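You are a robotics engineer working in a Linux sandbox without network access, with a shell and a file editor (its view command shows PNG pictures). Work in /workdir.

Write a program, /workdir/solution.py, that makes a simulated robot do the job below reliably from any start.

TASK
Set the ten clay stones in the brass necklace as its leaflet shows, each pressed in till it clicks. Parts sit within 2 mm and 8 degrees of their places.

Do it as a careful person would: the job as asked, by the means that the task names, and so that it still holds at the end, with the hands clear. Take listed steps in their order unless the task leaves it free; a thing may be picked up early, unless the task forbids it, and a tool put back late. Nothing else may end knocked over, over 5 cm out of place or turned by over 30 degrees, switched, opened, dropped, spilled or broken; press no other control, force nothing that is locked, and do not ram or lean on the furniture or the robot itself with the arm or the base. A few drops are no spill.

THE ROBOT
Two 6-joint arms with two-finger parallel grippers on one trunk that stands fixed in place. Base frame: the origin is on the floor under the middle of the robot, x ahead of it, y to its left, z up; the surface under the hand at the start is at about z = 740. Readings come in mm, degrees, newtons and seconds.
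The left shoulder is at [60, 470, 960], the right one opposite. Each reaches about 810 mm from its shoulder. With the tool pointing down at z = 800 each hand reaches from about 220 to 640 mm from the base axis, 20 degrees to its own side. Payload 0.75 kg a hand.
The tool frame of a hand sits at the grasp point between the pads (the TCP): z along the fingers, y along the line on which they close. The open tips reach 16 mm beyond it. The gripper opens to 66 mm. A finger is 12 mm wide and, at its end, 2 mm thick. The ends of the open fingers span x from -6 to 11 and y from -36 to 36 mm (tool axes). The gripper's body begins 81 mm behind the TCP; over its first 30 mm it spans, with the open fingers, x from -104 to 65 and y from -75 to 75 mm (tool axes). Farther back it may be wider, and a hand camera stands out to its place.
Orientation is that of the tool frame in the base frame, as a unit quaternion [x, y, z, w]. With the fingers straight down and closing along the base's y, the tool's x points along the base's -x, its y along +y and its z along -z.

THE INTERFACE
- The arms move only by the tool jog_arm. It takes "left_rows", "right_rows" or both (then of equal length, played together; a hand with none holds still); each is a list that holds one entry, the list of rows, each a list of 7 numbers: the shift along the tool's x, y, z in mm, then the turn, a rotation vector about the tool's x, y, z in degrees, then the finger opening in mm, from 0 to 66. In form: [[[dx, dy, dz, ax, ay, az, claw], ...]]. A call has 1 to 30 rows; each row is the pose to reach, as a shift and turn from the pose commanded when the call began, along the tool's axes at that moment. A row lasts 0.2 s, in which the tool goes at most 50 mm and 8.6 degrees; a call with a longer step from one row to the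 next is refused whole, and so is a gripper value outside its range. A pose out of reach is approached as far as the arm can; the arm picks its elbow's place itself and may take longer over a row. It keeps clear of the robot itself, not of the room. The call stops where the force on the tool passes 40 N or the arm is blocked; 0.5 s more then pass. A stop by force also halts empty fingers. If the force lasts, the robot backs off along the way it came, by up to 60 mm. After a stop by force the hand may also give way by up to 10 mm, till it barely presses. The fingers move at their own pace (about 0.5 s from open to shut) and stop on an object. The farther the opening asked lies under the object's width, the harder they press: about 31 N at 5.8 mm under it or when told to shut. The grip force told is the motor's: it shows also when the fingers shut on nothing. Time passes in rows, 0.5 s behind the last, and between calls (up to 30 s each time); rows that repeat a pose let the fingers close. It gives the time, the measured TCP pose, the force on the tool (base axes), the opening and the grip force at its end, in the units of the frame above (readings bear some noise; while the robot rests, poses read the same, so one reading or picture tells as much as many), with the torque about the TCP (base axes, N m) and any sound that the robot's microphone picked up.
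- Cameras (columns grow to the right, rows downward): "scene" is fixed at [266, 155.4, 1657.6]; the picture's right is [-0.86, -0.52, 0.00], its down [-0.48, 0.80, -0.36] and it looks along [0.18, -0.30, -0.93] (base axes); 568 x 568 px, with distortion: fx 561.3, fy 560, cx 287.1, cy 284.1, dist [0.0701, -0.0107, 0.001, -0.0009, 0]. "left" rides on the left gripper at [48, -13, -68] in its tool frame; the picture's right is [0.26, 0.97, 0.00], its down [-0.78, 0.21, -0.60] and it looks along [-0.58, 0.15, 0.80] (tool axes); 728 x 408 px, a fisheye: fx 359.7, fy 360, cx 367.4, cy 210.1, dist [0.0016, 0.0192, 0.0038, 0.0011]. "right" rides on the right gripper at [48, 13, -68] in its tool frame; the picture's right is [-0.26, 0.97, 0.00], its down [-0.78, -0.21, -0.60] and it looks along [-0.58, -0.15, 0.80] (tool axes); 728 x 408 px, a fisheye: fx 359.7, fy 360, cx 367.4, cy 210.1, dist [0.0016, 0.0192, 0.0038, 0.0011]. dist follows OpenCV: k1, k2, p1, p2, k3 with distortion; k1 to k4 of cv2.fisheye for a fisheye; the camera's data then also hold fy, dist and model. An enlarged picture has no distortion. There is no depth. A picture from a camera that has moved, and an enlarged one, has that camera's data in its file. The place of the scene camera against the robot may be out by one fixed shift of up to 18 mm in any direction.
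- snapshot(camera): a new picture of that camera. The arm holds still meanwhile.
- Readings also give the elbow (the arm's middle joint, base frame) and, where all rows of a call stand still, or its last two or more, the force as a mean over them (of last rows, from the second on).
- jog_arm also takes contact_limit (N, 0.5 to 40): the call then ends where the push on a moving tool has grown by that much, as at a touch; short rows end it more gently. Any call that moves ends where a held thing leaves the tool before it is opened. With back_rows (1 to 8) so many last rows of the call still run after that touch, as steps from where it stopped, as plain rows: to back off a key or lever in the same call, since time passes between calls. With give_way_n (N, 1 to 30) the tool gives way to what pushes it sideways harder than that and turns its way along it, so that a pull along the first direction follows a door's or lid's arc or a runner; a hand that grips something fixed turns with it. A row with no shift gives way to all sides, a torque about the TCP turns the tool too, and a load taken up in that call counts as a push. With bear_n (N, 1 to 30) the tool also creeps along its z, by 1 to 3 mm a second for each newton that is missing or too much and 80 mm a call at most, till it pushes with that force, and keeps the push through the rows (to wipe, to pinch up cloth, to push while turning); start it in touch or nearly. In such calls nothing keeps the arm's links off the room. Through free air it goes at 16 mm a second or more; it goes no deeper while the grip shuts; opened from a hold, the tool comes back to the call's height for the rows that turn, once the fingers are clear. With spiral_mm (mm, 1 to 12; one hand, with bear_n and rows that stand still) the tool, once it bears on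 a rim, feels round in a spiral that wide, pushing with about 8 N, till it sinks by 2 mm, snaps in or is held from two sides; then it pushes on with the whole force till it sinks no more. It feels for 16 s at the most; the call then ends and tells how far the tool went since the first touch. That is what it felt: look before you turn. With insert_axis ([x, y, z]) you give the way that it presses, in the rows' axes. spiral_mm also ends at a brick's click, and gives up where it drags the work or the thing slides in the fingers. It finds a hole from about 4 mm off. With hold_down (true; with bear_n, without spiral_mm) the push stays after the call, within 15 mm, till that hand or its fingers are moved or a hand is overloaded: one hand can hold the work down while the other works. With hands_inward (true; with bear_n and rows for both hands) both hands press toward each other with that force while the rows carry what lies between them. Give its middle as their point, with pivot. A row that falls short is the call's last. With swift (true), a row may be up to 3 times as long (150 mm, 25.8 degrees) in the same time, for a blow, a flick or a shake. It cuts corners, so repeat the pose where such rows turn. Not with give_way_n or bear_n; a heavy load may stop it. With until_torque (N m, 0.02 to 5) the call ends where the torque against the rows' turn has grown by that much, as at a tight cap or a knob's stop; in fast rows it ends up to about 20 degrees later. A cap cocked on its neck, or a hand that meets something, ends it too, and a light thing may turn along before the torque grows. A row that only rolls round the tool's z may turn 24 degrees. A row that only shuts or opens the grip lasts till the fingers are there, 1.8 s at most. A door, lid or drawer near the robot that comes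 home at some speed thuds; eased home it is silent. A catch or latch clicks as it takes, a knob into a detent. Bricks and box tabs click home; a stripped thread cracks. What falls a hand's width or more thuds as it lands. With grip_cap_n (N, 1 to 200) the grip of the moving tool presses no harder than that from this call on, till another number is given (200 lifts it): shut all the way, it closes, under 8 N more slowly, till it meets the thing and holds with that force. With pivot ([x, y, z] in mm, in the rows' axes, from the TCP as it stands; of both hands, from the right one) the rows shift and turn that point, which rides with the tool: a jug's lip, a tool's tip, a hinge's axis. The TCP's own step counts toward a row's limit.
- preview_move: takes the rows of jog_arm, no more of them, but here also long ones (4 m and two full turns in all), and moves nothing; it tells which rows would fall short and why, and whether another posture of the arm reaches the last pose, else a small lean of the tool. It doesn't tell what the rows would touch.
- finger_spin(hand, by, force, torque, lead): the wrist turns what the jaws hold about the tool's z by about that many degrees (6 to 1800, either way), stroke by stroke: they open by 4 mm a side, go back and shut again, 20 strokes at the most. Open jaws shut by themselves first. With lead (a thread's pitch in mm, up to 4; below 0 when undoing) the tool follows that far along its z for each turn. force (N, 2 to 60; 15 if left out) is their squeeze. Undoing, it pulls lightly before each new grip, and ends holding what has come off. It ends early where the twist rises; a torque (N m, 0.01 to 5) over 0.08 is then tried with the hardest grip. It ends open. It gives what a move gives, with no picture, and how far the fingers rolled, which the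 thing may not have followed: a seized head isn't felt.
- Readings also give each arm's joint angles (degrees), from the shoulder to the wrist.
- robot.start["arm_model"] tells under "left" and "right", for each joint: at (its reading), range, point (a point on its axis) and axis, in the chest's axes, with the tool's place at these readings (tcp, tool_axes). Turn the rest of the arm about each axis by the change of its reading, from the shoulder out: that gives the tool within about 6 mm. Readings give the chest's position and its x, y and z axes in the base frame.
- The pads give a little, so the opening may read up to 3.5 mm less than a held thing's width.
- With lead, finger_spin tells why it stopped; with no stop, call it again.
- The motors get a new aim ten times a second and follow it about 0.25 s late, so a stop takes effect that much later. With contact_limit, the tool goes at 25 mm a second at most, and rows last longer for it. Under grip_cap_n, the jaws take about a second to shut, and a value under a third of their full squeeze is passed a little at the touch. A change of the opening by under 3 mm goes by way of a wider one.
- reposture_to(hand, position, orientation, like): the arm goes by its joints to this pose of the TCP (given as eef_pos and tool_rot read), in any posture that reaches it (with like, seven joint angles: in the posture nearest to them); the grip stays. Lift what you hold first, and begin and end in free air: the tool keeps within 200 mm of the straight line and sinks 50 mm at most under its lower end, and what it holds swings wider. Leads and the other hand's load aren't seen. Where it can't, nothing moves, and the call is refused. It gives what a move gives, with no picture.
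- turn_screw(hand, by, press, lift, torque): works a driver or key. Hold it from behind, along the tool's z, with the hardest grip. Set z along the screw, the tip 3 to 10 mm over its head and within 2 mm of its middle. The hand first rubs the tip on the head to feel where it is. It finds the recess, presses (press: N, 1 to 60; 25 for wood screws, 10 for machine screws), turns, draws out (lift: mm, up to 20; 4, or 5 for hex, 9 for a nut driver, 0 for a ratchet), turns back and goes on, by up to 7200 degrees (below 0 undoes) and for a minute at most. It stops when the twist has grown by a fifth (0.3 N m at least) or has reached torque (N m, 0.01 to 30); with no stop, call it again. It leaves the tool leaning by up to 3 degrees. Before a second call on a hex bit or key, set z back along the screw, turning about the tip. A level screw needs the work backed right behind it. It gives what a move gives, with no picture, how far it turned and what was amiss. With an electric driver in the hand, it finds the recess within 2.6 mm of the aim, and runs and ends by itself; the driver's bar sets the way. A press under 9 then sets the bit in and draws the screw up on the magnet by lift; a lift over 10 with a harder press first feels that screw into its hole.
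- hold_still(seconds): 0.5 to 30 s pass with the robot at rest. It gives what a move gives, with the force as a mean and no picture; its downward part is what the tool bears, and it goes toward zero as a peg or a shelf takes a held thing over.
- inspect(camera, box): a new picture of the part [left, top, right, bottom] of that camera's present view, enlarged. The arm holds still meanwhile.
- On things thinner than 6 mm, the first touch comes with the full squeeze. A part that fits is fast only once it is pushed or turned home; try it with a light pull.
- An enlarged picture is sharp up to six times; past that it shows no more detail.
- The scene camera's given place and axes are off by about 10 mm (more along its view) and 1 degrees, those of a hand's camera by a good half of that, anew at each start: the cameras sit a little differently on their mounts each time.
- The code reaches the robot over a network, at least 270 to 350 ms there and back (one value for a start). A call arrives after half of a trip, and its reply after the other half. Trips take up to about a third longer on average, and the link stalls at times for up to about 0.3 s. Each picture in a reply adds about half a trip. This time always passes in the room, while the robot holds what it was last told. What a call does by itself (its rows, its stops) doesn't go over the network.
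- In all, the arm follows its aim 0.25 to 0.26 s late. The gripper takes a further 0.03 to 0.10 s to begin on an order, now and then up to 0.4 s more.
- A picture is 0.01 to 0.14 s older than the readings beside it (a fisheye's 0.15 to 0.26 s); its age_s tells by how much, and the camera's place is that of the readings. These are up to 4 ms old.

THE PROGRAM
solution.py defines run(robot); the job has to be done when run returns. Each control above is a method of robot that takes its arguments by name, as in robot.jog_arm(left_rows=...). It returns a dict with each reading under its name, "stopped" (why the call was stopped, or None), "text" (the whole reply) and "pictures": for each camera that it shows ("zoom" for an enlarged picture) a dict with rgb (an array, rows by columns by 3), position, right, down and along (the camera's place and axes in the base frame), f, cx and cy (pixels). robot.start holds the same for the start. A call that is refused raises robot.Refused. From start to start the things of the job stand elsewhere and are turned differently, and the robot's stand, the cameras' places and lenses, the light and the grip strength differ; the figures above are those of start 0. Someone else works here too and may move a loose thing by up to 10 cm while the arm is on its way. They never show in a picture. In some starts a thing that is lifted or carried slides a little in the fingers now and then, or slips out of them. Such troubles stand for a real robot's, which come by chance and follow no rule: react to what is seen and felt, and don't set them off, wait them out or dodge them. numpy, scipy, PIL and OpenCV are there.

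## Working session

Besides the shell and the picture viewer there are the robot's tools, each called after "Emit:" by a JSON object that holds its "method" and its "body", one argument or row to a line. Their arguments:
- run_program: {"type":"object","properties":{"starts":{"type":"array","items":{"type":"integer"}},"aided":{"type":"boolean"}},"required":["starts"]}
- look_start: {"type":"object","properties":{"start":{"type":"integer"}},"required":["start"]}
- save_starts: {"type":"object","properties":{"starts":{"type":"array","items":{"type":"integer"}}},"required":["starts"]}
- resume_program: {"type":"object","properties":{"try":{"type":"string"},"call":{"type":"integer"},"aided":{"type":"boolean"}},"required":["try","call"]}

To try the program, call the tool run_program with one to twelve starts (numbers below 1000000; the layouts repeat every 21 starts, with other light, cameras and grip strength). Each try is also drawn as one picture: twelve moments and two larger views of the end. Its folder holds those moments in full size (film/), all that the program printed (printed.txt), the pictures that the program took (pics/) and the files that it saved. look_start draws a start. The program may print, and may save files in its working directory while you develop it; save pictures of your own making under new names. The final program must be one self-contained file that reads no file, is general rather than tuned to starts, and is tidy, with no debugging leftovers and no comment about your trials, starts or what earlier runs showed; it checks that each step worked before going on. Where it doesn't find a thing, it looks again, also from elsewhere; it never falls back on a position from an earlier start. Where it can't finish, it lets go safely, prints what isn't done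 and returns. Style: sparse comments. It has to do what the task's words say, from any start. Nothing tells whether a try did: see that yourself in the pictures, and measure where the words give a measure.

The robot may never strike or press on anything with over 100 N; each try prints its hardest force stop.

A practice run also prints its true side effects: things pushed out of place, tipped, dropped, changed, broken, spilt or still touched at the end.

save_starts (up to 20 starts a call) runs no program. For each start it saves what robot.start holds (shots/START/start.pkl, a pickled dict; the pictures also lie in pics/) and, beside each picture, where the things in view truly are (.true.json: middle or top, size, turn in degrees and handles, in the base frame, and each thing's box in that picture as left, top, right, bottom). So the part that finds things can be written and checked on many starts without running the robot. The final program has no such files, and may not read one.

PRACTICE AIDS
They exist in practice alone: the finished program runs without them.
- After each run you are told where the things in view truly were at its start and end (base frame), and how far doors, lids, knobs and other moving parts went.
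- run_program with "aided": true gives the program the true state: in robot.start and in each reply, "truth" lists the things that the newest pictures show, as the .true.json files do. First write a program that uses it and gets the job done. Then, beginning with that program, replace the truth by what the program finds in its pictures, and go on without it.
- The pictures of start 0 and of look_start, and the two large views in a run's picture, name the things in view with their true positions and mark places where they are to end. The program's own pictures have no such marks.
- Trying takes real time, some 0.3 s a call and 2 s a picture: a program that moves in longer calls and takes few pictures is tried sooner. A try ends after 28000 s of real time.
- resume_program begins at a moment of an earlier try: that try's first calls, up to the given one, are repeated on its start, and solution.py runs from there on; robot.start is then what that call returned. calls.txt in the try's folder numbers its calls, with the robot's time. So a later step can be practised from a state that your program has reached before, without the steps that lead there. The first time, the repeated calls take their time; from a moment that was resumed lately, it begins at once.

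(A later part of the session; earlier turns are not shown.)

```bash
cd /workdir && cat parts/60_plan* parts/70_bench*
```

```text
PITCHES = np.arange(-36, 37, 4)
YAWS = np.arange(0, 360, 9)
GRIP_HEIGHT = 4.0
BLOCKED, REGRASP = 100.0, 12.0


def grasp_pose(place, yaw, pitch):
    """Tool pose that holds a stone standing at the place, with the fingertips clear of a setting's rim."""
    pose = tool_pose((0, 0, 0), yaw, pitch)
    near, far = FINGER_TIP[1, 0], FINGER_TIP[0, 0]
    along = (near + far) / 2 - 4.3 * np.clip(np.asarray(pitch) / 15, -1, 1)
    slope = pose[..., 2, 0]
    pose[..., :3, 3] = place - pose[..., :3, 0] * along[..., None] - pose[..., :3, 2] * 16
    pose[..., 2, 3] += GRIP_HEIGHT - np.minimum((near - along) * slope, (far - along) * slope)
    return pose


def strain(arm, poses, fence):
    """How awkward tool poses are for an arm."""
    def over(value, limit, scale):
        return (np.maximum(value - limit, 0) / scale) ** 2
    reach, q = norm(arm.wrist(poses), axis=-1), arm.ik(poses)
    blocked = (reach > 601) | (q[..., 4] < 18) | (q[..., 4] > 120) | (abs(q[..., 5]) > 162) | (abs(q[..., 3]) > 100)
    return (BLOCKED * blocked + over(reach, 565, 14) + over(45, q[..., 4], 9) + (q[..., 5] / 150) ** 2
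            + over(forward_reach(poses), fence, 4) + over(trunk_overlap(poses), 0, 3)
            + over(TABLE + 55, body_points(poses)[..., 2].min(-1), 10))


def vantage(arms, point, distance, turn=0.0, favourite=None):
    """An arm and a tool pose that see the point from the distance, turned against the line from the shoulder."""
    yaws, pitches = np.meshgrid(YAWS, PITCHES)
    options = []
    for arm in arms:
        sight = arm.given_mount[:3, 3] + distance * np.array([-0.4, 0.11 * arm.sign, 0.91])
        poses = tool_pose((0, 0, 0), yaws, pitches)
        poses[..., :3, 3] = point - poses[..., :3, :3] @ sight
        bearing = np.degrees(np.arctan2(*(point - arm.shoulder)[1::-1]))
        costs = strain(arm, poses, arm.fence) + (pitches / 12) ** 2 + (wrap(yaws - bearing - turn) / 20) ** 2
        best = np.unravel_index(np.argmin(costs), costs.shape)
        options.append((costs[best] - 3 * (arm is favourite), arm, poses[best]))
    return min(options, key=lambda option: option[0])[1:]


def finger_room(kind, place, yaws, obstacles):
    """Free width beside the stone for the fingers, at each yaw of the hand."""
    offsets = np.vstack([obstacles, [(1e3, 1e3)]]) - place[:2]
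    offsets = np.einsum('nij,ki->nkj', turned(2, yaws)[:, :2, :2], offsets)
    return np.where(abs(offsets[..., 0]) < 12, abs(offsets[..., 1]), 1e3).min(1) - kind.width(0) / 2


class Stop:
    """A place where a stone is picked up or put down, with the cost of each arm, yaw and pitch there."""

    def __init__(self, arms, kind, pose, obstacles, setting=None):
        self.pose, self.setting = pose, setting
        yaws = yaw_of(pose) + YAWS
        poses = grasp_pose(pose[:3, 3], yaws[:, None] + 0 * PITCHES, 0 * yaws[:, None] + PITCHES)
        self.room = finger_room(kind, pose[:3, 3], yaws, obstacles)
        cramped = (np.maximum(15 - self.room, 0) / 3.5) ** 2 + 2 * np.maximum(7 - self.room, 0) ** 2
        self.costs = np.array([strain(arm, poses, max(arm.fence, pose[0, 3] + 20)) for arm in arms]) + cramped[:, None]


class Hop:
    """One carry: an arm grips a stone at its start, at an angle and pitch, and puts it down at a stop with a given turn."""

    def __init__(self, cost, arm, start, grip, pitch, stop, turn):
        self.cost, self.arm, self.start, self.grip, self.pitch = cost, arm, start, grip, pitch
        self.stop, self.turn = stop, turn

    def redirected(self, arms, stops):
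        """The hop that takes the stone, as it is held, to the handiest of other stops."""
        costs = np.array([stop.costs[arms.index(self.arm), :, list(PITCHES).index(self.pitch)] for stop in stops])
        stop, yaw = np.unravel_index(np.argmin(costs), costs.shape)
        return Hop(costs.min(), self.arm, self.start, self.grip, self.pitch, stops[stop], (YAWS[yaw] - self.grip) % 360)

    def grasp(self, stone_pose):
        return grasp_pose(stone_pose[:3, 3], yaw_of(stone_pose) + self.grip, self.pitch)


def plan(arms, kind, start, goal, rests):
    """The first hop of the cheapest way from the start to the goal, by way of two rests at most."""
    count = len(YAWS)
    grips = kind.grips // 9

    def hops(source, source_turns, target, remaining):
        turns = np.flatnonzero(np.isfinite(remaining))
        pick = source.costs[:, (np.array(source_turns)[:, None] + grips) % count] + (PITCHES / 16) ** 2
        put = target.costs[:, (turns[:, None] + grips) % count] + remaining[turns, None, None]
        return pick[:, :, None] + put[:, None], turns

    ends = [(goal, np.where(YAWS % kind.period == 0, 0, np.inf))]
    for _ in range(3):
        options = []
        for stop, remaining in ends:
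            costs, turns = hops(start, [0], stop, remaining)
            arm, _, turn, grip, pitch = np.unravel_index(np.argmin(costs), costs.shape)
            options.append(Hop(costs.min(), arms[arm], start, kind.grips[grip], PITCHES[pitch], stop, YAWS[turns[turn]]))
        best = min(options, key=lambda hop: hop.cost)
        if best.cost < REGRASP * (1.5 if len(ends) == 1 else 3):
            break
        ends = ends[:1] + [(rest, REGRASP + np.min([hops(rest, range(count), *end)[0].min((0, 2, 3, 4)) for end in ends], 0))
                           for rest in rests]
    return best


PAD_EDGE = resample(*[PAD_HALF * np.array([(1, 1), (-1, 1), (-1, -1), (1, -1)])] * 2, 200)
BRASS = np.vstack([RING] + [cup for cup, _ in CUPS])
SURVEY = ((-90, 225), (100, 225))
WIDER_SURVEY = ((-160, 70), (160, 70), (0, 40), (-170, 200), (170, 200), (0, 200), (-120, 330), (120, 330), (0, 330))
SPARE_STANDS = ((340, 30), (340, -30), (260, 60), (260, -60), (380, 0))


class Stone:
    def __init__(self, kind, pose):
        self.kind, self.pose, self.jammed, self.grip_lift = kind, pose, False, 0.0

    @property
    def place(self):
        return apply(self.pose, self.kind.middle)

    def seen_at(self, pose):
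        turn = yaw_of(self.pose) - yaw_of(pose)
        self.pose = pose @ level(0, 0, 0, turn - wrap(turn, self.kind.period))


class Bench:
    """What is known about the things on the table, and the looking that keeps it up to date."""

    def __init__(self, robot):
        self.clicks = []
        self.arms = [Arm(robot, side, self.clicks) for side in ('left', 'right')]
        self.necklace = Necklace(self.arms)
        self.pad, self.loose, self.last_place, self.busy = None, [], {}, self.arms[1]

    def park(self):
        self.busy.travel(tool_pose((300, 430 * self.busy.sign, 900), -20 * self.busy.sign), PAD + 90)

    def use(self, arm):
        if self.busy is not arm:
            self.park()
        self.busy = arm
        return arm

    def prepare(self):
        """Calibrates both arms on their fingers and on the necklace, and looks for the stones."""
        for arm in self.arms:
            self.use(arm)
            for shift in (0, 50, -50):
                arm.travel(tool_pose((370 + shift, 290 * arm.sign - 65, 880), -10 * arm.sign + shift))
                if arm.find_mount():
                    break
            else:
                raise Trouble(f'the {arm.side} fingers were not found in their camera')
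            self.find_necklace(((305, 0), (210, -40), (210, 45)))
            if self.pad is None:
                self.pad = self.necklace.pose
            self.survey([(x, y * arm.sign) for x, y in SURVEY], lambda: len(self.loose) >= len(SETTINGS), arms=[arm])

    def view_necklace(self, distance, turn, held=None):
        """Looks for the necklace from a stand, past the body of a held stone. Gives the view and the fit."""
        arm = self.busy
        arm.travel(vantage([arm], self.necklace.pose[:3, 3], distance, turn)[1])
        view = arm.look()
        fit = self.necklace.measure(view, held, search=True)
        say('necklace', arm.side, fit and (fit.matched, round(fit.share, 2)), self.necklace.place)  #dev
        if fit:
            self.necklace.learn(view, fit)
            for each in self.arms:
                each.fence = (self.necklace.pose if self.pad is None else self.pad)[0, 3] + 132
        return view, fit

    def find_necklace(self, stands, held=None):
        """Measures the necklace from as many stands (distance, turn) as given, with more stands to spare."""
        wanted = len(stands)
        for stand in stands + SPARE_STANDS:
            wanted -= bool(self.view_necklace(*stand, held)[1])
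            if not wanted:
                return
        raise Trouble('the necklace was not found')

    def is_set(self, kind, pose):
        place = (inv(self.necklace.pose) @ pose)[:2, 3]
        return any(SETTINGS[index][0] is kind and norm(place - spot[:2, 3]) < kind.radius
                   for index, spot in self.necklace.filled.items())

    def note_stones(self, view, centre, half):
        """Enters the loose stones that the view shows around a place in the list, and gives them."""
        ground, seen = Ground(view, centre, half, TABLE + 6), []
        for kind in KINDS:
            if all(index in self.necklace.filled for index in settings_for(kind)):
                continue
            for pose in ground.stones(kind, self.pad, self.necklace.pose):
                if self.is_set(kind, pose):
                    continue
                known = [stone for stone in self.loose
                         if stone.kind is kind and norm((stone.pose - pose)[:2, 3]) < kind.radius + 6]
                if not known:
                    known = [Stone(kind, pose)]
                    self.loose += known
                known[0].seen_at(pose)
                seen.append(known[0])
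        self.loose = [stone for stone in self.loose if stone in seen or all(
            norm((stone.place - other.place)[:2]) > 0.6 * (stone.kind.radius + other.kind.radius) for other in seen)]
        say('stones', [(s.kind.name[:5], *np.r_[s.pose[:3, 3], yaw_of(s.pose), tilt_of(s.pose)].round(1).tolist()) for s in seen])  #dev
        return seen

    def forget(self, stone):
        self.loose.remove(stone)
        self.last_place[stone.kind] = stone.place

    def survey(self, places, done, distance=280, turn=0.0, arms=None):
        """Looks at places, given against the pad, until done."""
        for place in places:
            if done():
                break
            point = apply(self.pad, (*place, TABLE - PAD))
            arm, pose = vantage(arms or self.arms, point, distance, turn, self.busy)
            self.use(arm).opening = 62.0
            arm.travel(pose)
            self.note_stones(arm.look(), point, 0.82 * distance)

    def stones(self, kind, wanted):
        """The loose stones of a kind. Where too few are known, it looks for more, first where one was lost."""
        def known():
            return [stone for stone in self.loose if stone.kind is kind]

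        def enough():
            return len(known()) >= wanted
        places = np.array([(x, y * side) for side in (1, -1) for x, y in SURVEY + WIDER_SURVEY], float)
        if kind in self.last_place:
            lost = apply(inv(self.pad), self.last_place.pop(kind))[:2]
            for distance, turn in ((190, 0), (280, 0), (190, 60), (190, -60)):
                self.survey([lost], enough, distance, turn)
            places = places[np.argsort(norm(places - lost, axis=1))]
        self.survey(places, enough)
        self.survey(places, known, turn=60.0)
        return known()

    def obstacles(self, stone, height):
        """Outline points of what the fingers could meet when they hold the stone with its underside at a height."""
        necklace = self.necklace.pose
        bodies = [(each.kind, each.pose) for each in self.loose if each is not stone]
        bodies += [(SETTINGS[index][0], necklace @ spot) for index, spot in self.necklace.filled.items()]
        points = [apply(pose, lift(kind.outline[::10], 0)) for kind, pose in bodies]
        if height < PAD - 4:
            points.append(apply(self.pad, lift(PAD_EDGE, 0)))
        elif height < PAD + 1.5:
            points.append(apply(necklace, BRASS))
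        return np.vstack(points + [np.zeros((0, 3))])[:, :2]
```

```bash
cd /workdir && cat parts/80_job* ; cat dev/harness.py; cat dev/util.py
```

```text
RESTS = ((-88, 66), (-88, -66), (30, 0))
ATTEMPTS = 8


def clearance(room, most):
    """How far each finger stands off a stone that has so much room beside it."""
    return float(np.clip((room - 4) / 1.6, 2.5, most))


class Setter:
    """Carries one stone after the other to its setting and presses it in."""

    def __init__(self, bench):
        self.bench, self.necklace = bench, bench.necklace
        self.stone, self.hop, self.held, self.grip_width, self.clarity = None, None, None, 0.0, 0.0
        self.heard = 0

    @property
    def arm(self):
        return self.bench.busy

    def stop(self, stone, pose, setting=None):
        return Stop(self.bench.arms, stone.kind, pose, self.bench.obstacles(stone, pose[2, 3]), setting)

    def rests(self, stone):
        """Free places on the pad, where the stone can be put down and gripped anew."""
        taken = self.bench.obstacles(stone, PAD)
        poses = [self.bench.pad @ level(x, y, 0) for x, y in RESTS]
        return [self.stop(stone, pose) for pose in poses if norm(taken - pose[:2, 3], axis=1).min() > stone.kind.radius + 2]

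    def route(self, stone, index):
        """The stone's first hop toward the setting."""
        goal = self.stop(stone, self.necklace.pose @ seat(index), index)
        return plan(self.bench.arms, stone.kind, self.stop(stone, stone.pose), goal, self.rests(stone))

    def against_seat(self, stone, index):
        return inv(self.necklace.pose @ seat(index)) @ stone.pose

    def in_cup(self, stone, index):
        offset = self.against_seat(stone, index)
        return (norm(offset[:2, 3]) < 2 and offset[2, 3] < 3.8 and tilt_of(offset) < 12
                and abs(wrap(yaw_of(offset), stone.kind.period)) < 5)

    def choose(self, indices):
        """The stone and the setting to do next, among the settings of one step."""
        kind = SETTINGS[indices[0]][0]
        stones = self.bench.stones(kind, len(indices))
        if not stones:
            raise Lost(f'no {kind.name} stone was found')
        for stone in stones:
            for index in indices:
                if norm(self.against_seat(stone, index)[:2, 3]) < 2 * kind.radius:
                    return stone, index
        hops = [[self.route(stone, index) for index in indices] for stone in stones]
        costs = np.array([[hop.cost for hop in row] for row in hops])
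        row, column = min(zip(*linear_sum_assignment(costs)),
                          key=lambda pair: (hops[pair[0]][pair[1]].arm is not self.arm, costs[pair]))
        return stones[row], indices[column]

    def lose(self, stone, reason):
        self.bench.forget(stone)
        raise Trouble(f'the {stone.kind.name} stone {reason}')

    def hover(self, stone, index, height):
        """Brings the hand that suits the stone's way above it."""
        hop = self.hop = self.route(stone, index)
        say('hop', stone.kind.name, index, hop.arm.side, 'cost %.1f' % hop.cost, hop.grip, hop.pitch, hop.turn, hop.stop.setting)  #dev
        if hop.cost >= BLOCKED:
            self.lose(stone, 'is out of reach')
        self.bench.use(hop.arm).opening = 50.0
        self.arm.travel(raised(hop.grasp(stone.pose), height))

    def approach(self, stone, index):
        """Looks at the stone from close above, until the plan for it stands."""
        for _ in range(4):
            before = stone.pose
            self.hover(stone, index, 38)
            if stone not in self.bench.note_stones(self.arm.look(), stone.place, 110):
                self.lose(stone, 'is not where it was')
            room = self.stop(stone, stone.pose).room[self.hop.grip // 9]
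            if (norm((stone.pose - before)[:2, 3]) < 8 and abs(wrap(yaw_of(stone.pose) - yaw_of(before))) < 12
                    and room > min(self.hop.start.room[self.hop.grip // 9] - 3, 14)):
                break
        return room

    def pick(self, stone, room):
        arm, kind, hop = self.arm, stone.kind, self.hop
        width = kind.width(hop.grip)
        arm.opening = width + 2 * clearance(room, 9)
        arm.move(raised(hop.grasp(stone.pose), 1.5))
        covariance = spread(3, 3, 1, 0.3, 0.3, 4) if tilt_of(stone.pose) < 4 else spread(3, 3, 2, 5, 5, 5)
        for tries in range(6):
            view = arm.look(NARROW)
            behind = inv(view.camera) @ self.necklace.pose if off_pad(self.bench.pad, stone.place) < 0 else None
            fit = fit_stone(view, kind, [inv(view.camera) @ stone.pose], covariance, 3, behind)
            if not fit:
                self.lose(stone, 'is not between the fingers')
            seen = on_floor(view.camera, fit.pose, self.bench.pad)
            goal = raised(hop.grasp(view.camera @ seen), stone.grip_lift)
            miss = unscrew(inv(goal) @ arm.pose)
            height = arm.pose[2, 3] - goal[2, 3]
            say('pick', fit.matched, round(fit.share, 2), fit.change, 'miss', miss, 'h %.1f' % height)  #dev
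            if (-1.0 - 0.1 * tries < height < 1.0 + 0.2 * tries and abs(miss[0]) < 1.7 + 0.25 * tries
                    and abs(miss[1]) < 2.5 and abs(miss[5]) < 4.6):
                break
            arm.nudge(goal, (4, 0, 16))
        else:
            raise Trouble(f'the fingers did not get round the {kind.name} stone')
        arm.grip(0)
        say('width', arm.width, width)  #dev
        if not width - 4.5 < arm.width < width + 2:
            raise Trouble(f'the grip on the {kind.name} stone failed')
        in_hand = arm.mount @ seen
        across = apply(in_hand, lift(kind.outline, 5))[:, 1]
        self.held = inv(arm.mount) @ frame((0, -(across.min() + across.max()) / 2, 0)) @ in_hand
        self.stone, self.grip_width = stone, arm.width

    def holding(self):
        return self.held is not None and self.arm.width > self.grip_width - 4

    def carry(self, spot):
        """Holds the stone above a spot, given against the necklace."""
        goal = self.necklace.pose @ raised(spot, 24) @ inv(self.arm.mount @ self.held)
        self.arm.travel(goal, goal[2, 3])

    def see_held(self, view, afresh):
        """Measures the stone in the fingers afresh, or follows it only where it has slid."""
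        kind, behind = self.stone.kind, inv(view.camera) @ self.necklace.pose
        if not self.holding():
            raise Trouble(f'the {kind.name} stone has left the fingers')
        fit = fit_stone(view, kind, [self.held], spread(0.8, 0.8, 0.6, 1, 1, 2), 1.5, behind)
        if not fit or fit.share < (0.85 if afresh else self.clarity - 0.1):
            guesses = tipped([self.held], 12) + [self.held @ frame(shift) for shift in 2.5 * np.vstack([np.eye(3), -np.eye(3)])]
            fit = better(fit, fit_stone(view, kind, guesses, spread(2, 2, 2, 5, 5, 5), 3, behind))
        say('held', fit and (fit.matched, round(fit.share, 2), unscrew(inv(self.held) @ fit.pose)))  #dev
        if afresh and not fit:
            raise Trouble(f'the {kind.name} stone was not seen in the fingers')
        if afresh:
            self.held, self.clarity = fit.pose, fit.share
        elif fit and fit.share > self.clarity - 0.1 and norm(apply(fit.pose - self.held, kind.body), axis=1).max() > 1:
            say('SLID')  #dev
            self.held = fit.pose

    def sight(self, spot, afresh=False, free=True):
        """The held stone's pose against a spot of the necklace. None where the necklace is not seen."""
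        view = self.arm.look(MIDDLE)
        self.see_held(view, afresh)
        fit = self.necklace.measure(view, apply(self.held, self.stone.kind.body))
        if not fit:
            return None
        if free:
            self.necklace.learn(view, fit)
        offset = inv(fit.pose @ spot) @ self.held
        say('rel', unscrew(offset), 'neck', fit.matched, round(fit.share, 2), fit.change)  #dev
        return offset

    def steer(self, offset, height, free=True):
        arm = self.arm
        in_hand = arm.mount @ self.held
        arm.nudge(arm.pose @ in_hand @ inv(offset) @ frame((0, 0, height)) @ inv(in_hand), in_hand[:3, 3], free)

    def enter(self, spot):
        """Lines the held stone up over the cup and lowers it. True once it is inside the rim."""
        offset = self.sight(spot, afresh=True)
        for tries in range(8):
            if offset is None:
                return False
            if offset[2, 3] < 10.5 and norm(offset[:2, 3]) < 0.65 + 0.13 * tries and norm(unscrew(offset)[3:]) < 2 + 0.3 * tries:
                break
            self.steer(offset, np.clip(offset[2, 3], 7, 8.5), free=offset[2, 3] > 5.5)
            offset = self.sight(spot, free=offset[2, 3] > 5.5)
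        for _ in range(4):
            if offset is None or norm(offset[:2, 3]) > 4:
                return False
            if offset[2, 3] < (4.2 if norm(offset[:2, 3]) < 1.1 else 3.6):
                return True
            self.steer(offset, 2.3, free=False)
            offset = self.sight(spot, free=False)
        return offset is not None and offset[2, 3] < 4.6 and norm(offset[:2, 3]) < 1.5

    def insert(self, spot):
        self.carry(spot)
        for _ in range(2):
            if self.enter(spot):
                return
            self.arm.move(raised(self.arm.pose, 12))
            self.necklace.loosen(1, 0.7)
            if not self.necklace.found:
                self.necklace.loosen(60, 15)
                self.bench.find_necklace(((280, 0),), apply(self.held, self.stone.kind.body))
                self.carry(spot)
        self.stone.grip_lift = 1.2 - self.stone.grip_lift
        raise Trouble(f'the {self.stone.kind.name} stone did not enter its setting')

    def release(self):
        arm, stone, hop = self.arm, self.stone, self.hop
        stone.pose, stone.jammed = arm.pose @ arm.mount @ self.held, False
        self.held = None
        arm.grip(stone.kind.width(hop.grip) + 2 * clearance(hop.stop.room[(hop.turn + hop.grip) // 9 % len(YAWS)], 7))
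        arm.move(raised(arm.pose, 16))

    def set_down(self):
        """Puts the held stone on the table or the pad, where its hop ends."""
        target = self.hop.stop.pose @ level(0, 0, 0, self.hop.turn)
        self.carry(inv(self.necklace.pose) @ target)
        for tries in range(5):
            view = self.arm.look(NARROW)
            self.see_held(view, not tries and self.clarity == 0)
            offset = inv(target) @ view.camera @ self.held
            say('down', unscrew(offset))  #dev
            if offset[2, 3] < 1.5:
                break
            self.steer(offset, 0, free=False)
        self.release()
        self.stone.pose = target

    def examine(self, stone, index):
        """Looks at a stone that lies at its setting. Gives the seat's pose as this arm sees it."""
        kind = stone.kind
        self.necklace.loosen(1, 0.7)
        view = self.arm.look(MIDDLE)
        guess = inv(view.camera) @ stone.pose
        necklace = self.necklace.measure(view, apply(guess, kind.body))
        if not necklace:
            raise Trouble('the setting was not seen')
        self.necklace.learn(view, necklace)
        turn = yaw_of(self.against_seat(stone, index))
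        spot = necklace.pose @ seat(index, turn - wrap(turn, kind.period))
        mask = self.necklace.mask(view, necklace.pose, index)
        fit = fit_stone(view, kind, [spot @ frame((0, 0, z)) for z in (0.5, 2)], spread(0.5, 0.5, 1.2, 2, 2, 2), 1.5, necklace.pose, mask)
        if not fit or fit.share < 0.85:
            fit = better(fit, fit_stone(view, kind, tipped([guess], 12), spread(2, 2, 2, 5, 5, 5), 3, necklace.pose, mask))
        say('seated', fit and (fit.matched, round(fit.share, 2), unscrew(inv(spot) @ fit.pose)), 'neck', necklace.matched, round(necklace.share, 2), necklace.change)  #dev
        if not fit:
            self.lose(stone, 'is not at its setting')
        stone.pose = self.necklace.pose @ inv(necklace.pose) @ fit.pose
        if not self.in_cup(stone, index):
            raise Trouble(f'the {kind.name} stone lies askew on its setting')
        return view.camera @ spot

    def clicked(self):
        return self.bench.clicks[self.heard:][-1:] == ['snap']

    def press(self, stone, index):
        """Presses on the stone with the closed fingertips until it clicks."""
        arm, clicks = self.arm, self.bench.clicks
        top = apply(self.examine(stone, index), stone.kind.middle + (0, 0, STONE_HEIGHT))
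        tip = np.array([3.65 - 4.9 * np.clip(arm.pose[2, 0] / 0.05, -1, 1), 0, 16])
        arm.grip(0)
        arm.nudge(frame(top - apply(arm.pose, tip)) @ arm.pose, tip, free=False)
        for force in (8, 6, 6):
            arm.lean(force, tip)
            say('press', force, arm.reply[arm.side + '_wrist_force'], apply(arm.pose, tip) - top)  #dev
            if self.clicked():
                break
        arm.move(raised(arm.pose, 20))
        self.necklace.loosen(1, 0.7)
        if not self.clicked():
            arm.grip(44)
            self.examine(stone, index)
            if self.against_seat(stone, index)[2, 3] > 0.8 and clicks.count('snap') - clicks.count('pop') <= len(self.necklace.filled):
                stone.jammed = True
                raise Trouble(f'the {stone.kind.name} stone did not click')
        turn = yaw_of(self.against_seat(stone, index))
        self.necklace.filled[index] = seat(index, turn if stone.kind.petal_length else 0)
        self.bench.loose.remove(stone)
        say('SET', index, clicks[self.heard:])  #dev
        self.heard = len(clicks)

    def set_stone(self, stone, index):
        if self.in_cup(stone, index) and not stone.jammed:
            self.hover(stone, index, 18)
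            return self.press(stone, index)
        for _ in range(4):
            self.clarity = 0.0
            self.pick(stone, self.approach(stone, index))
            if self.hop.stop.setting is not None:
                self.insert(level(*SETTINGS[index][1:], 0, self.hop.turn))
                self.release()
                return self.press(stone, index)
            self.set_down()
        raise Trouble(f'the {stone.kind.name} stone could not be turned for its setting')

    def clear_hand(self):
        """Puts down a stone that is still held, notes where a lost one fell, and lifts the open hand."""
        arm, stone, hop = self.arm, self.stone, self.hop
        if self.holding():
            arm.move(raised(arm.pose, 15))
            stops = [hop.start] if hop.start.pose[2, 3] < PAD - 6 else self.rests(stone) or [hop.start]
            self.hop = hop.redirected(self.bench.arms, stops)
            return self.set_down()
        if self.held is not None:
            stone.pose, self.held = arm.pose @ arm.mount @ self.held, None
            self.bench.forget(stone)
        elif arm.opening == 0 and arm.width > 3:
            arm.grip(min(arm.width + 8, 66))
        arm.move(raised(arm.pose, 30))

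    def do_step(self, kind):
        failures, troubled = 0, False
        while indices := [index for index in settings_for(kind) if index not in self.necklace.filled]:
            try:
                if troubled:
                    self.clear_hand()
                if not self.necklace.found:
                    self.arm.opening = 62.0
                    self.necklace.loosen(60, 15)
                    self.bench.find_necklace(((300, 0), (210, 40)))
                troubled = False
                self.set_stone(*self.choose(indices))
            except Trouble as trouble:
                failures, troubled = failures + 1, True
                if failures == ATTEMPTS or isinstance(trouble, Lost):
                    raise
                print(f'Trying again: {trouble}.')

    def review(self, by_ear):
        """Looks the necklace over. Stones that may not sit fast count as loose again. True if there are none."""
        filled, clicks = self.necklace.filled, self.bench.clicks
        doubtful = set(filled)
        self.arm.opening = 62.0
        for stand in ((270, 0), (230, 45), (230, -45)) + SPARE_STANDS:
            view, necklace = self.bench.view_necklace(*stand)
            for index in list(doubtful) if necklace else []:
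                fit = fit_stone(view, SETTINGS[index][0], [necklace.pose @ filled[index]], spread(0.5, 0.5, 0.7, 1, 1, 2), 1.5,
                                necklace.pose, self.necklace.mask(view, necklace.pose, index))
                say('review', index, fit and (fit.matched, round(fit.share, 2), fit.change))  #dev
                if fit and norm(fit.change[:3]) < 2:
                    doubtful.remove(index)
            if not doubtful:
                break
        if by_ear and clicks.count('snap') - clicks.count('pop') < len(filled):
            doubtful = set(filled)
        for index in doubtful:
            self.bench.loose.append(Stone(SETTINGS[index][0], self.necklace.pose @ filled.pop(index)))
        return not doubtful


def run(robot):
    bench = Bench(robot)
    setter = Setter(bench)
    try:
        bench.prepare()
        for last in (False, False, True):
            for kind in KINDS:
                setter.do_step(kind)
            if last or setter.review(by_ear=True):
                break
    except (Trouble, robot.Refused) as trouble:
        print(f'Stopped: {trouble}.')
    for _ in range(3):
        try:
            setter.clear_hand()
            bench.park()
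            break
        except (Trouble, robot.Refused) as trouble:
            print(f'While leaving: {trouble}.')
    missing = [kind.name for index, (kind, _, _) in enumerate(SETTINGS) if index not in bench.necklace.filled]
    print('Not set: ' + ', '.join(missing) + '.' if missing else 'All ten stones are set.')


# ---- development harness
import pickle, time, traceback
np.set_printoptions(suppress=True, linewidth=250, precision=2)
LOG = []
class Rec:
    n = 0; t = 0.
    def __init__(s, robot):
        s.r = robot; s.start = robot.start; s.Refused = robot.Refused; LOG.append(('start', {}, robot.start))
    def __getattr__(s, n):
        def f(**k):
            Rec.n += 1
            r = getattr(s.r, n)(**k); Rec.t = r.get('time_s', Rec.t); q = r
            if n == 'inspect':
                p = dict(r['pictures']['zoom']); p['rgb'] = cv2.imencode('.jpg', p['rgb'], [cv2.IMWRITE_JPEG_QUALITY, 97])[1]; q = dict(r, pictures={'zoom': p})
            LOG.append((n, k, q)); return r
        return f
def note(*a): LOG.append(('note', a[0], pickle.loads(pickle.dumps(a[1:]))))
SAID = []
def say(*a):
    SAID.append(' '.join(str(x) for x in (Rec.n, '%.0fs' % Rec.t) + a))
def print(*a):
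    import builtins
    say('PRINT', *a); builtins.print(Rec.n, '%.0fs' % Rec.t, *a)
job = run
def run(robot):
    try: job(Rec(robot))
    finally:
        pickle.dump(LOG, open('log.pkl', 'wb')); open('said.txt', 'w').write('\n'.join(SAID) + '\n')
import sys,pickle,glob; sys.path.insert(0,'/workdir/dev')
from lib import *
np.set_printoptions(suppress=True, linewidth=220, precision=2)
def load(run):
    L=pickle.load(open(sorted(glob.glob(f'/workdir/runs/{run}*/log.pkl'))[0],'rb')); return L
def pic(r):
    p=dict(r['pictures']['zoom'])
    if p['rgb'].ndim<3: p['rgb']=cv2.imdecode(p['rgb'],1)
    return p
class Fake:
    def __init__(s,L): s.start=L[0][2]
def draw(v,pts,im=None,col=(0,0,255),size=None):
    if im is None: im=np.ascontiguousarray(np.clip(255*(v.rgb[...,::-1]/255)**.7,0,255).astype('u1'))
    for u in v.project(pts): cv2.circle(im,tuple(int(round(x*8)) for x in np.clip(u,-9000,9000)),10,col,-1,cv2.LINE_AA,3)
    return im
def sheet(ims,cols,w,name='v/a.png'):
    ims=[cv2.resize(i,(w,w),interpolation=cv2.INTER_AREA) for i in ims]; ims+=[0*ims[0]]*(-len(ims)%cols)
    cv2.imwrite('/workdir/'+name,np.vstack([np.hstack(ims[i:i+cols]) for i in range(0,len(ims),cols)]))

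def replay(run):
    """yields (call, view, notes after it) with the arm state as logged"""
    L=load(run); arms={s:Arm(Fake(L),s,[]) for s in('left','right')}; i=0; out={}; cur=None
    for j,(n,k,r) in enumerate(L):
        if n not in('note','start'): i+=1; cur=None
        if n=='inspect':
            cur=out[i]=dict(pic=r,side=k['camera'],box=k['box'],notes=[],arms=arms)
        elif n=='note' and cur is not None and k!='follow':
            if k=='look': cur['look']=r
            else: cur['notes'].append((k,r))
    return L,out
def view(e):
    import copy
    a=copy.copy(e['arms'][e['side']]); _,a.joints,a.errors,a.mount,a.gain,a.width,a.aim=e['look'][:7]
    return View(pic(e['pic']),a)
def notes(e,k): return [r for kk,r in e['notes'] if kk==k]
```

```bash
cd /workdir && ls dev runs && cat dev/t30.py dev/t31.py dev/t33.py dev/t35.py dev/t20.py; nproc; df -h /workdir | tail -1; free -g
```

```text
dev:
all.json
base0.py
close.pkl
e1.py
e2.py
geo.py
harness.py
kin.pkl
lib.py
mounts.pkl
neck.pkl
prof.pkl
prof2.pkl
stones.pkl
t1.py
t10.py
t11.py
t12.py
t13.py
t14.py
t15.py
t16.py
t17.py
t18.py
t19.py
t2.py
t20.py
t21.py
t22.py
t23.py
t24.py
t25.py
t26.py
t27.py
t28.py
t29.py
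t3.py
t30.py
t31.py
t32.py
t33.py
t34.py
t35.py
t4.py
t5.py
t6.py
t7.py
t8.py
t9.py
util.py

runs:
002_start1
003_start4
004_start4
005_start1
006_start1
007_start1
008_start16
008_start4
008_start9
009_start4
010_start4
011_start4
012_start1
012_start16
012_start19
012_start25
012_start5
012_start9
013_start0
013_start10
013_start11
013_start12
013_start13
013_start14
013_start19
013_start2
013_start3
013_start6
013_start7
013_start8
# cache of close stone views: pick / held / seated
from util import *
import re
def cases(runs,what=('pick','held','seated')):
    for run in runs:
        L,V=replay(run); said=open(sorted(glob.glob(f'/workdir/runs/{run}*/said.txt'))[0]).read().split('\n')
        for l in said:
            w=l.split()
            if len(w)<3: continue
            t=w[2]
            if 'not between' in l: t='pick'
            if t in what and int(w[0]) in V:
                e=V[int(w[0])]; F=notes(e,'stonefit')
                if F: yield run,int(w[0]),t,e,F
if __name__=='__main__':
    ims=[]
    for a in sys.argv[1:]:
        run,cs=a.split(':'); L,V=replay(run)
        for c in map(int,cs.split(',')):
            e=V[c]; v=view(e); r=notes(e,'stonefit')[0]; k=[k for k in KINDS if k.name==r[0]][0]
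            E=stone_edges(v,k,v.clear,r[5]); pts,pix,acr,n=E.find(r[1],2.7)
            ctr=v.project(apply(r[1],[(0,0,5)]))[0].astype(int); R=110
            a_=draw(v,np.zeros((0,3))); b=cv2.cvtColor(cv2.normalize(E.image,None,0,255,cv2.NORM_MINMAX).astype('u1'),cv2.COLOR_GRAY2BGR)
            for im in (a_,b):
                im=cv2.resize(im[ctr[1]-R:ctr[1]+R,ctr[0]-R:ctr[0]+R],None,fx=3,fy=3,interpolation=cv2.INTER_CUBIC)
                for u in v.project(apply(r[1],E.shape(r[1])[0])): cv2.circle(im,tuple(((u-ctr+R+.5)*3).astype(int)),1,(0,0,255),-1)
                for u in pix: cv2.circle(im,tuple(((u-ctr+R+.5)*3).astype(int)),2,(0,255,0),-1)
                ims.append(im)
            print(c,len(pts),n,v.rgb.shape)
    sheet(ims,4,480)
# builds a compact cache of close views of coloured stones
from t30 import *
out=[]
runs=[r.split('/')[-1] for r in sorted(glob.glob('/workdir/runs/01[23]_*'))]
for run,c,t,e,F in cases(runs):
    k=[k for k in KINDS if k.name==F[0][0]][0]
    if k.petal_length: continue
    v=view(e); r=F[0]; ctr=v.project(apply(r[1],[(0,0,5)]))[0].astype(int)
    R=int((k.radius+7)*v.focal/r[1][2,3]); x0,y0=np.maximum(ctr-R,0); x1,y1=ctr+R
    mask=v.clear
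    if t=='seated':
        N=notes(e,'neckfit')[-1]; nk=Necklace([]); nk.filled=N[4]
        idx=min(range(10),key=lambda i:norm((N[0]@seat(i))[:3,3]-r[1][:3,3])); mask=nk.mask(v,N[0],idx)
    out.append(dict(run=run,c=c,t=t,kind=k.name,rgb=v.rgb[y0:y1,x0:x1].astype('f2'),clear=mask[y0:y1,x0:x1].copy(),centre=v.centre-(x0,y0),focal=v.focal,
        camera=v.camera,mount=v.arm.mount,guess=r[4][0],behind=r[5],pose=r[1],share=r[3],opening=v.opening))
pickle.dump(out,open('close.pkl','wb')); print(len(out))
from t32 import *
for n in [(.0,.08,1.5,0),(.15,.1,1.5,0),(.3,.12,1.5,0),(.5,.15,1.5,0),(.3,.12,1.5),(.3,.12,1,0)]:
    rows=run(n)
from util import *
run=sys.argv[1]; a,b=map(int,sys.argv[2:4]); L=load(run); i=0
for n,k,r in L:
    if n not in('note','start'): i+=1; last=r
    if n=='note' and k=='follow' and a<=i<=b:
        side,start,path,aim,joints,head,slack,free=r
        print(i,side[0],'want',path[-1]-start,'miss',joints-path[-1],'lo',slack[0],'hi',slack[1],int(free),'F',np.array(last[side+'_wrist_force']).round(0))
from util import *
ims=[]; cache={}
for a in sys.argv[1:]:
    run,cs=a.split(':'); L,V=replay(run)
    for c in map(int,cs.split(',')):
        e=V[c]; v=view(e); im=draw(v,np.zeros((0,3)))
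        for r in notes(e,'neckfit')[-1:]:
            draw(v,apply(r[0],np.vstack([c_ for c_,_ in CUPS])),im); print(c,'neck',r[1:4])
        for r in notes(e,'stonefit'):
            k=[k for k in KINDS if k.name==r[0]][0]
            p=stone_edges(v,k,v.clear,r[5]).shape(r[1])[0]; draw(v,apply(r[1],p),im,(0,255,0)); print(c,r[0],r[2],round(r[3],2))
        for f in fingers(FINGER_TIP,v.opening): draw(v,apply(inv(v.arm.mount),f),im,(255,255,0))
        cv2.putText(im,f'{run} {c}',(10,30),0,.8,(255,255,255),2); ims.append(im)
sheet(ims,3,640)
2
/dev/vda        252G  4.4G   77G   6% /
               total        used        free      shared  buff/cache   available
Mem:               3           0           3           0           0           3
Swap:              0           0           0
```

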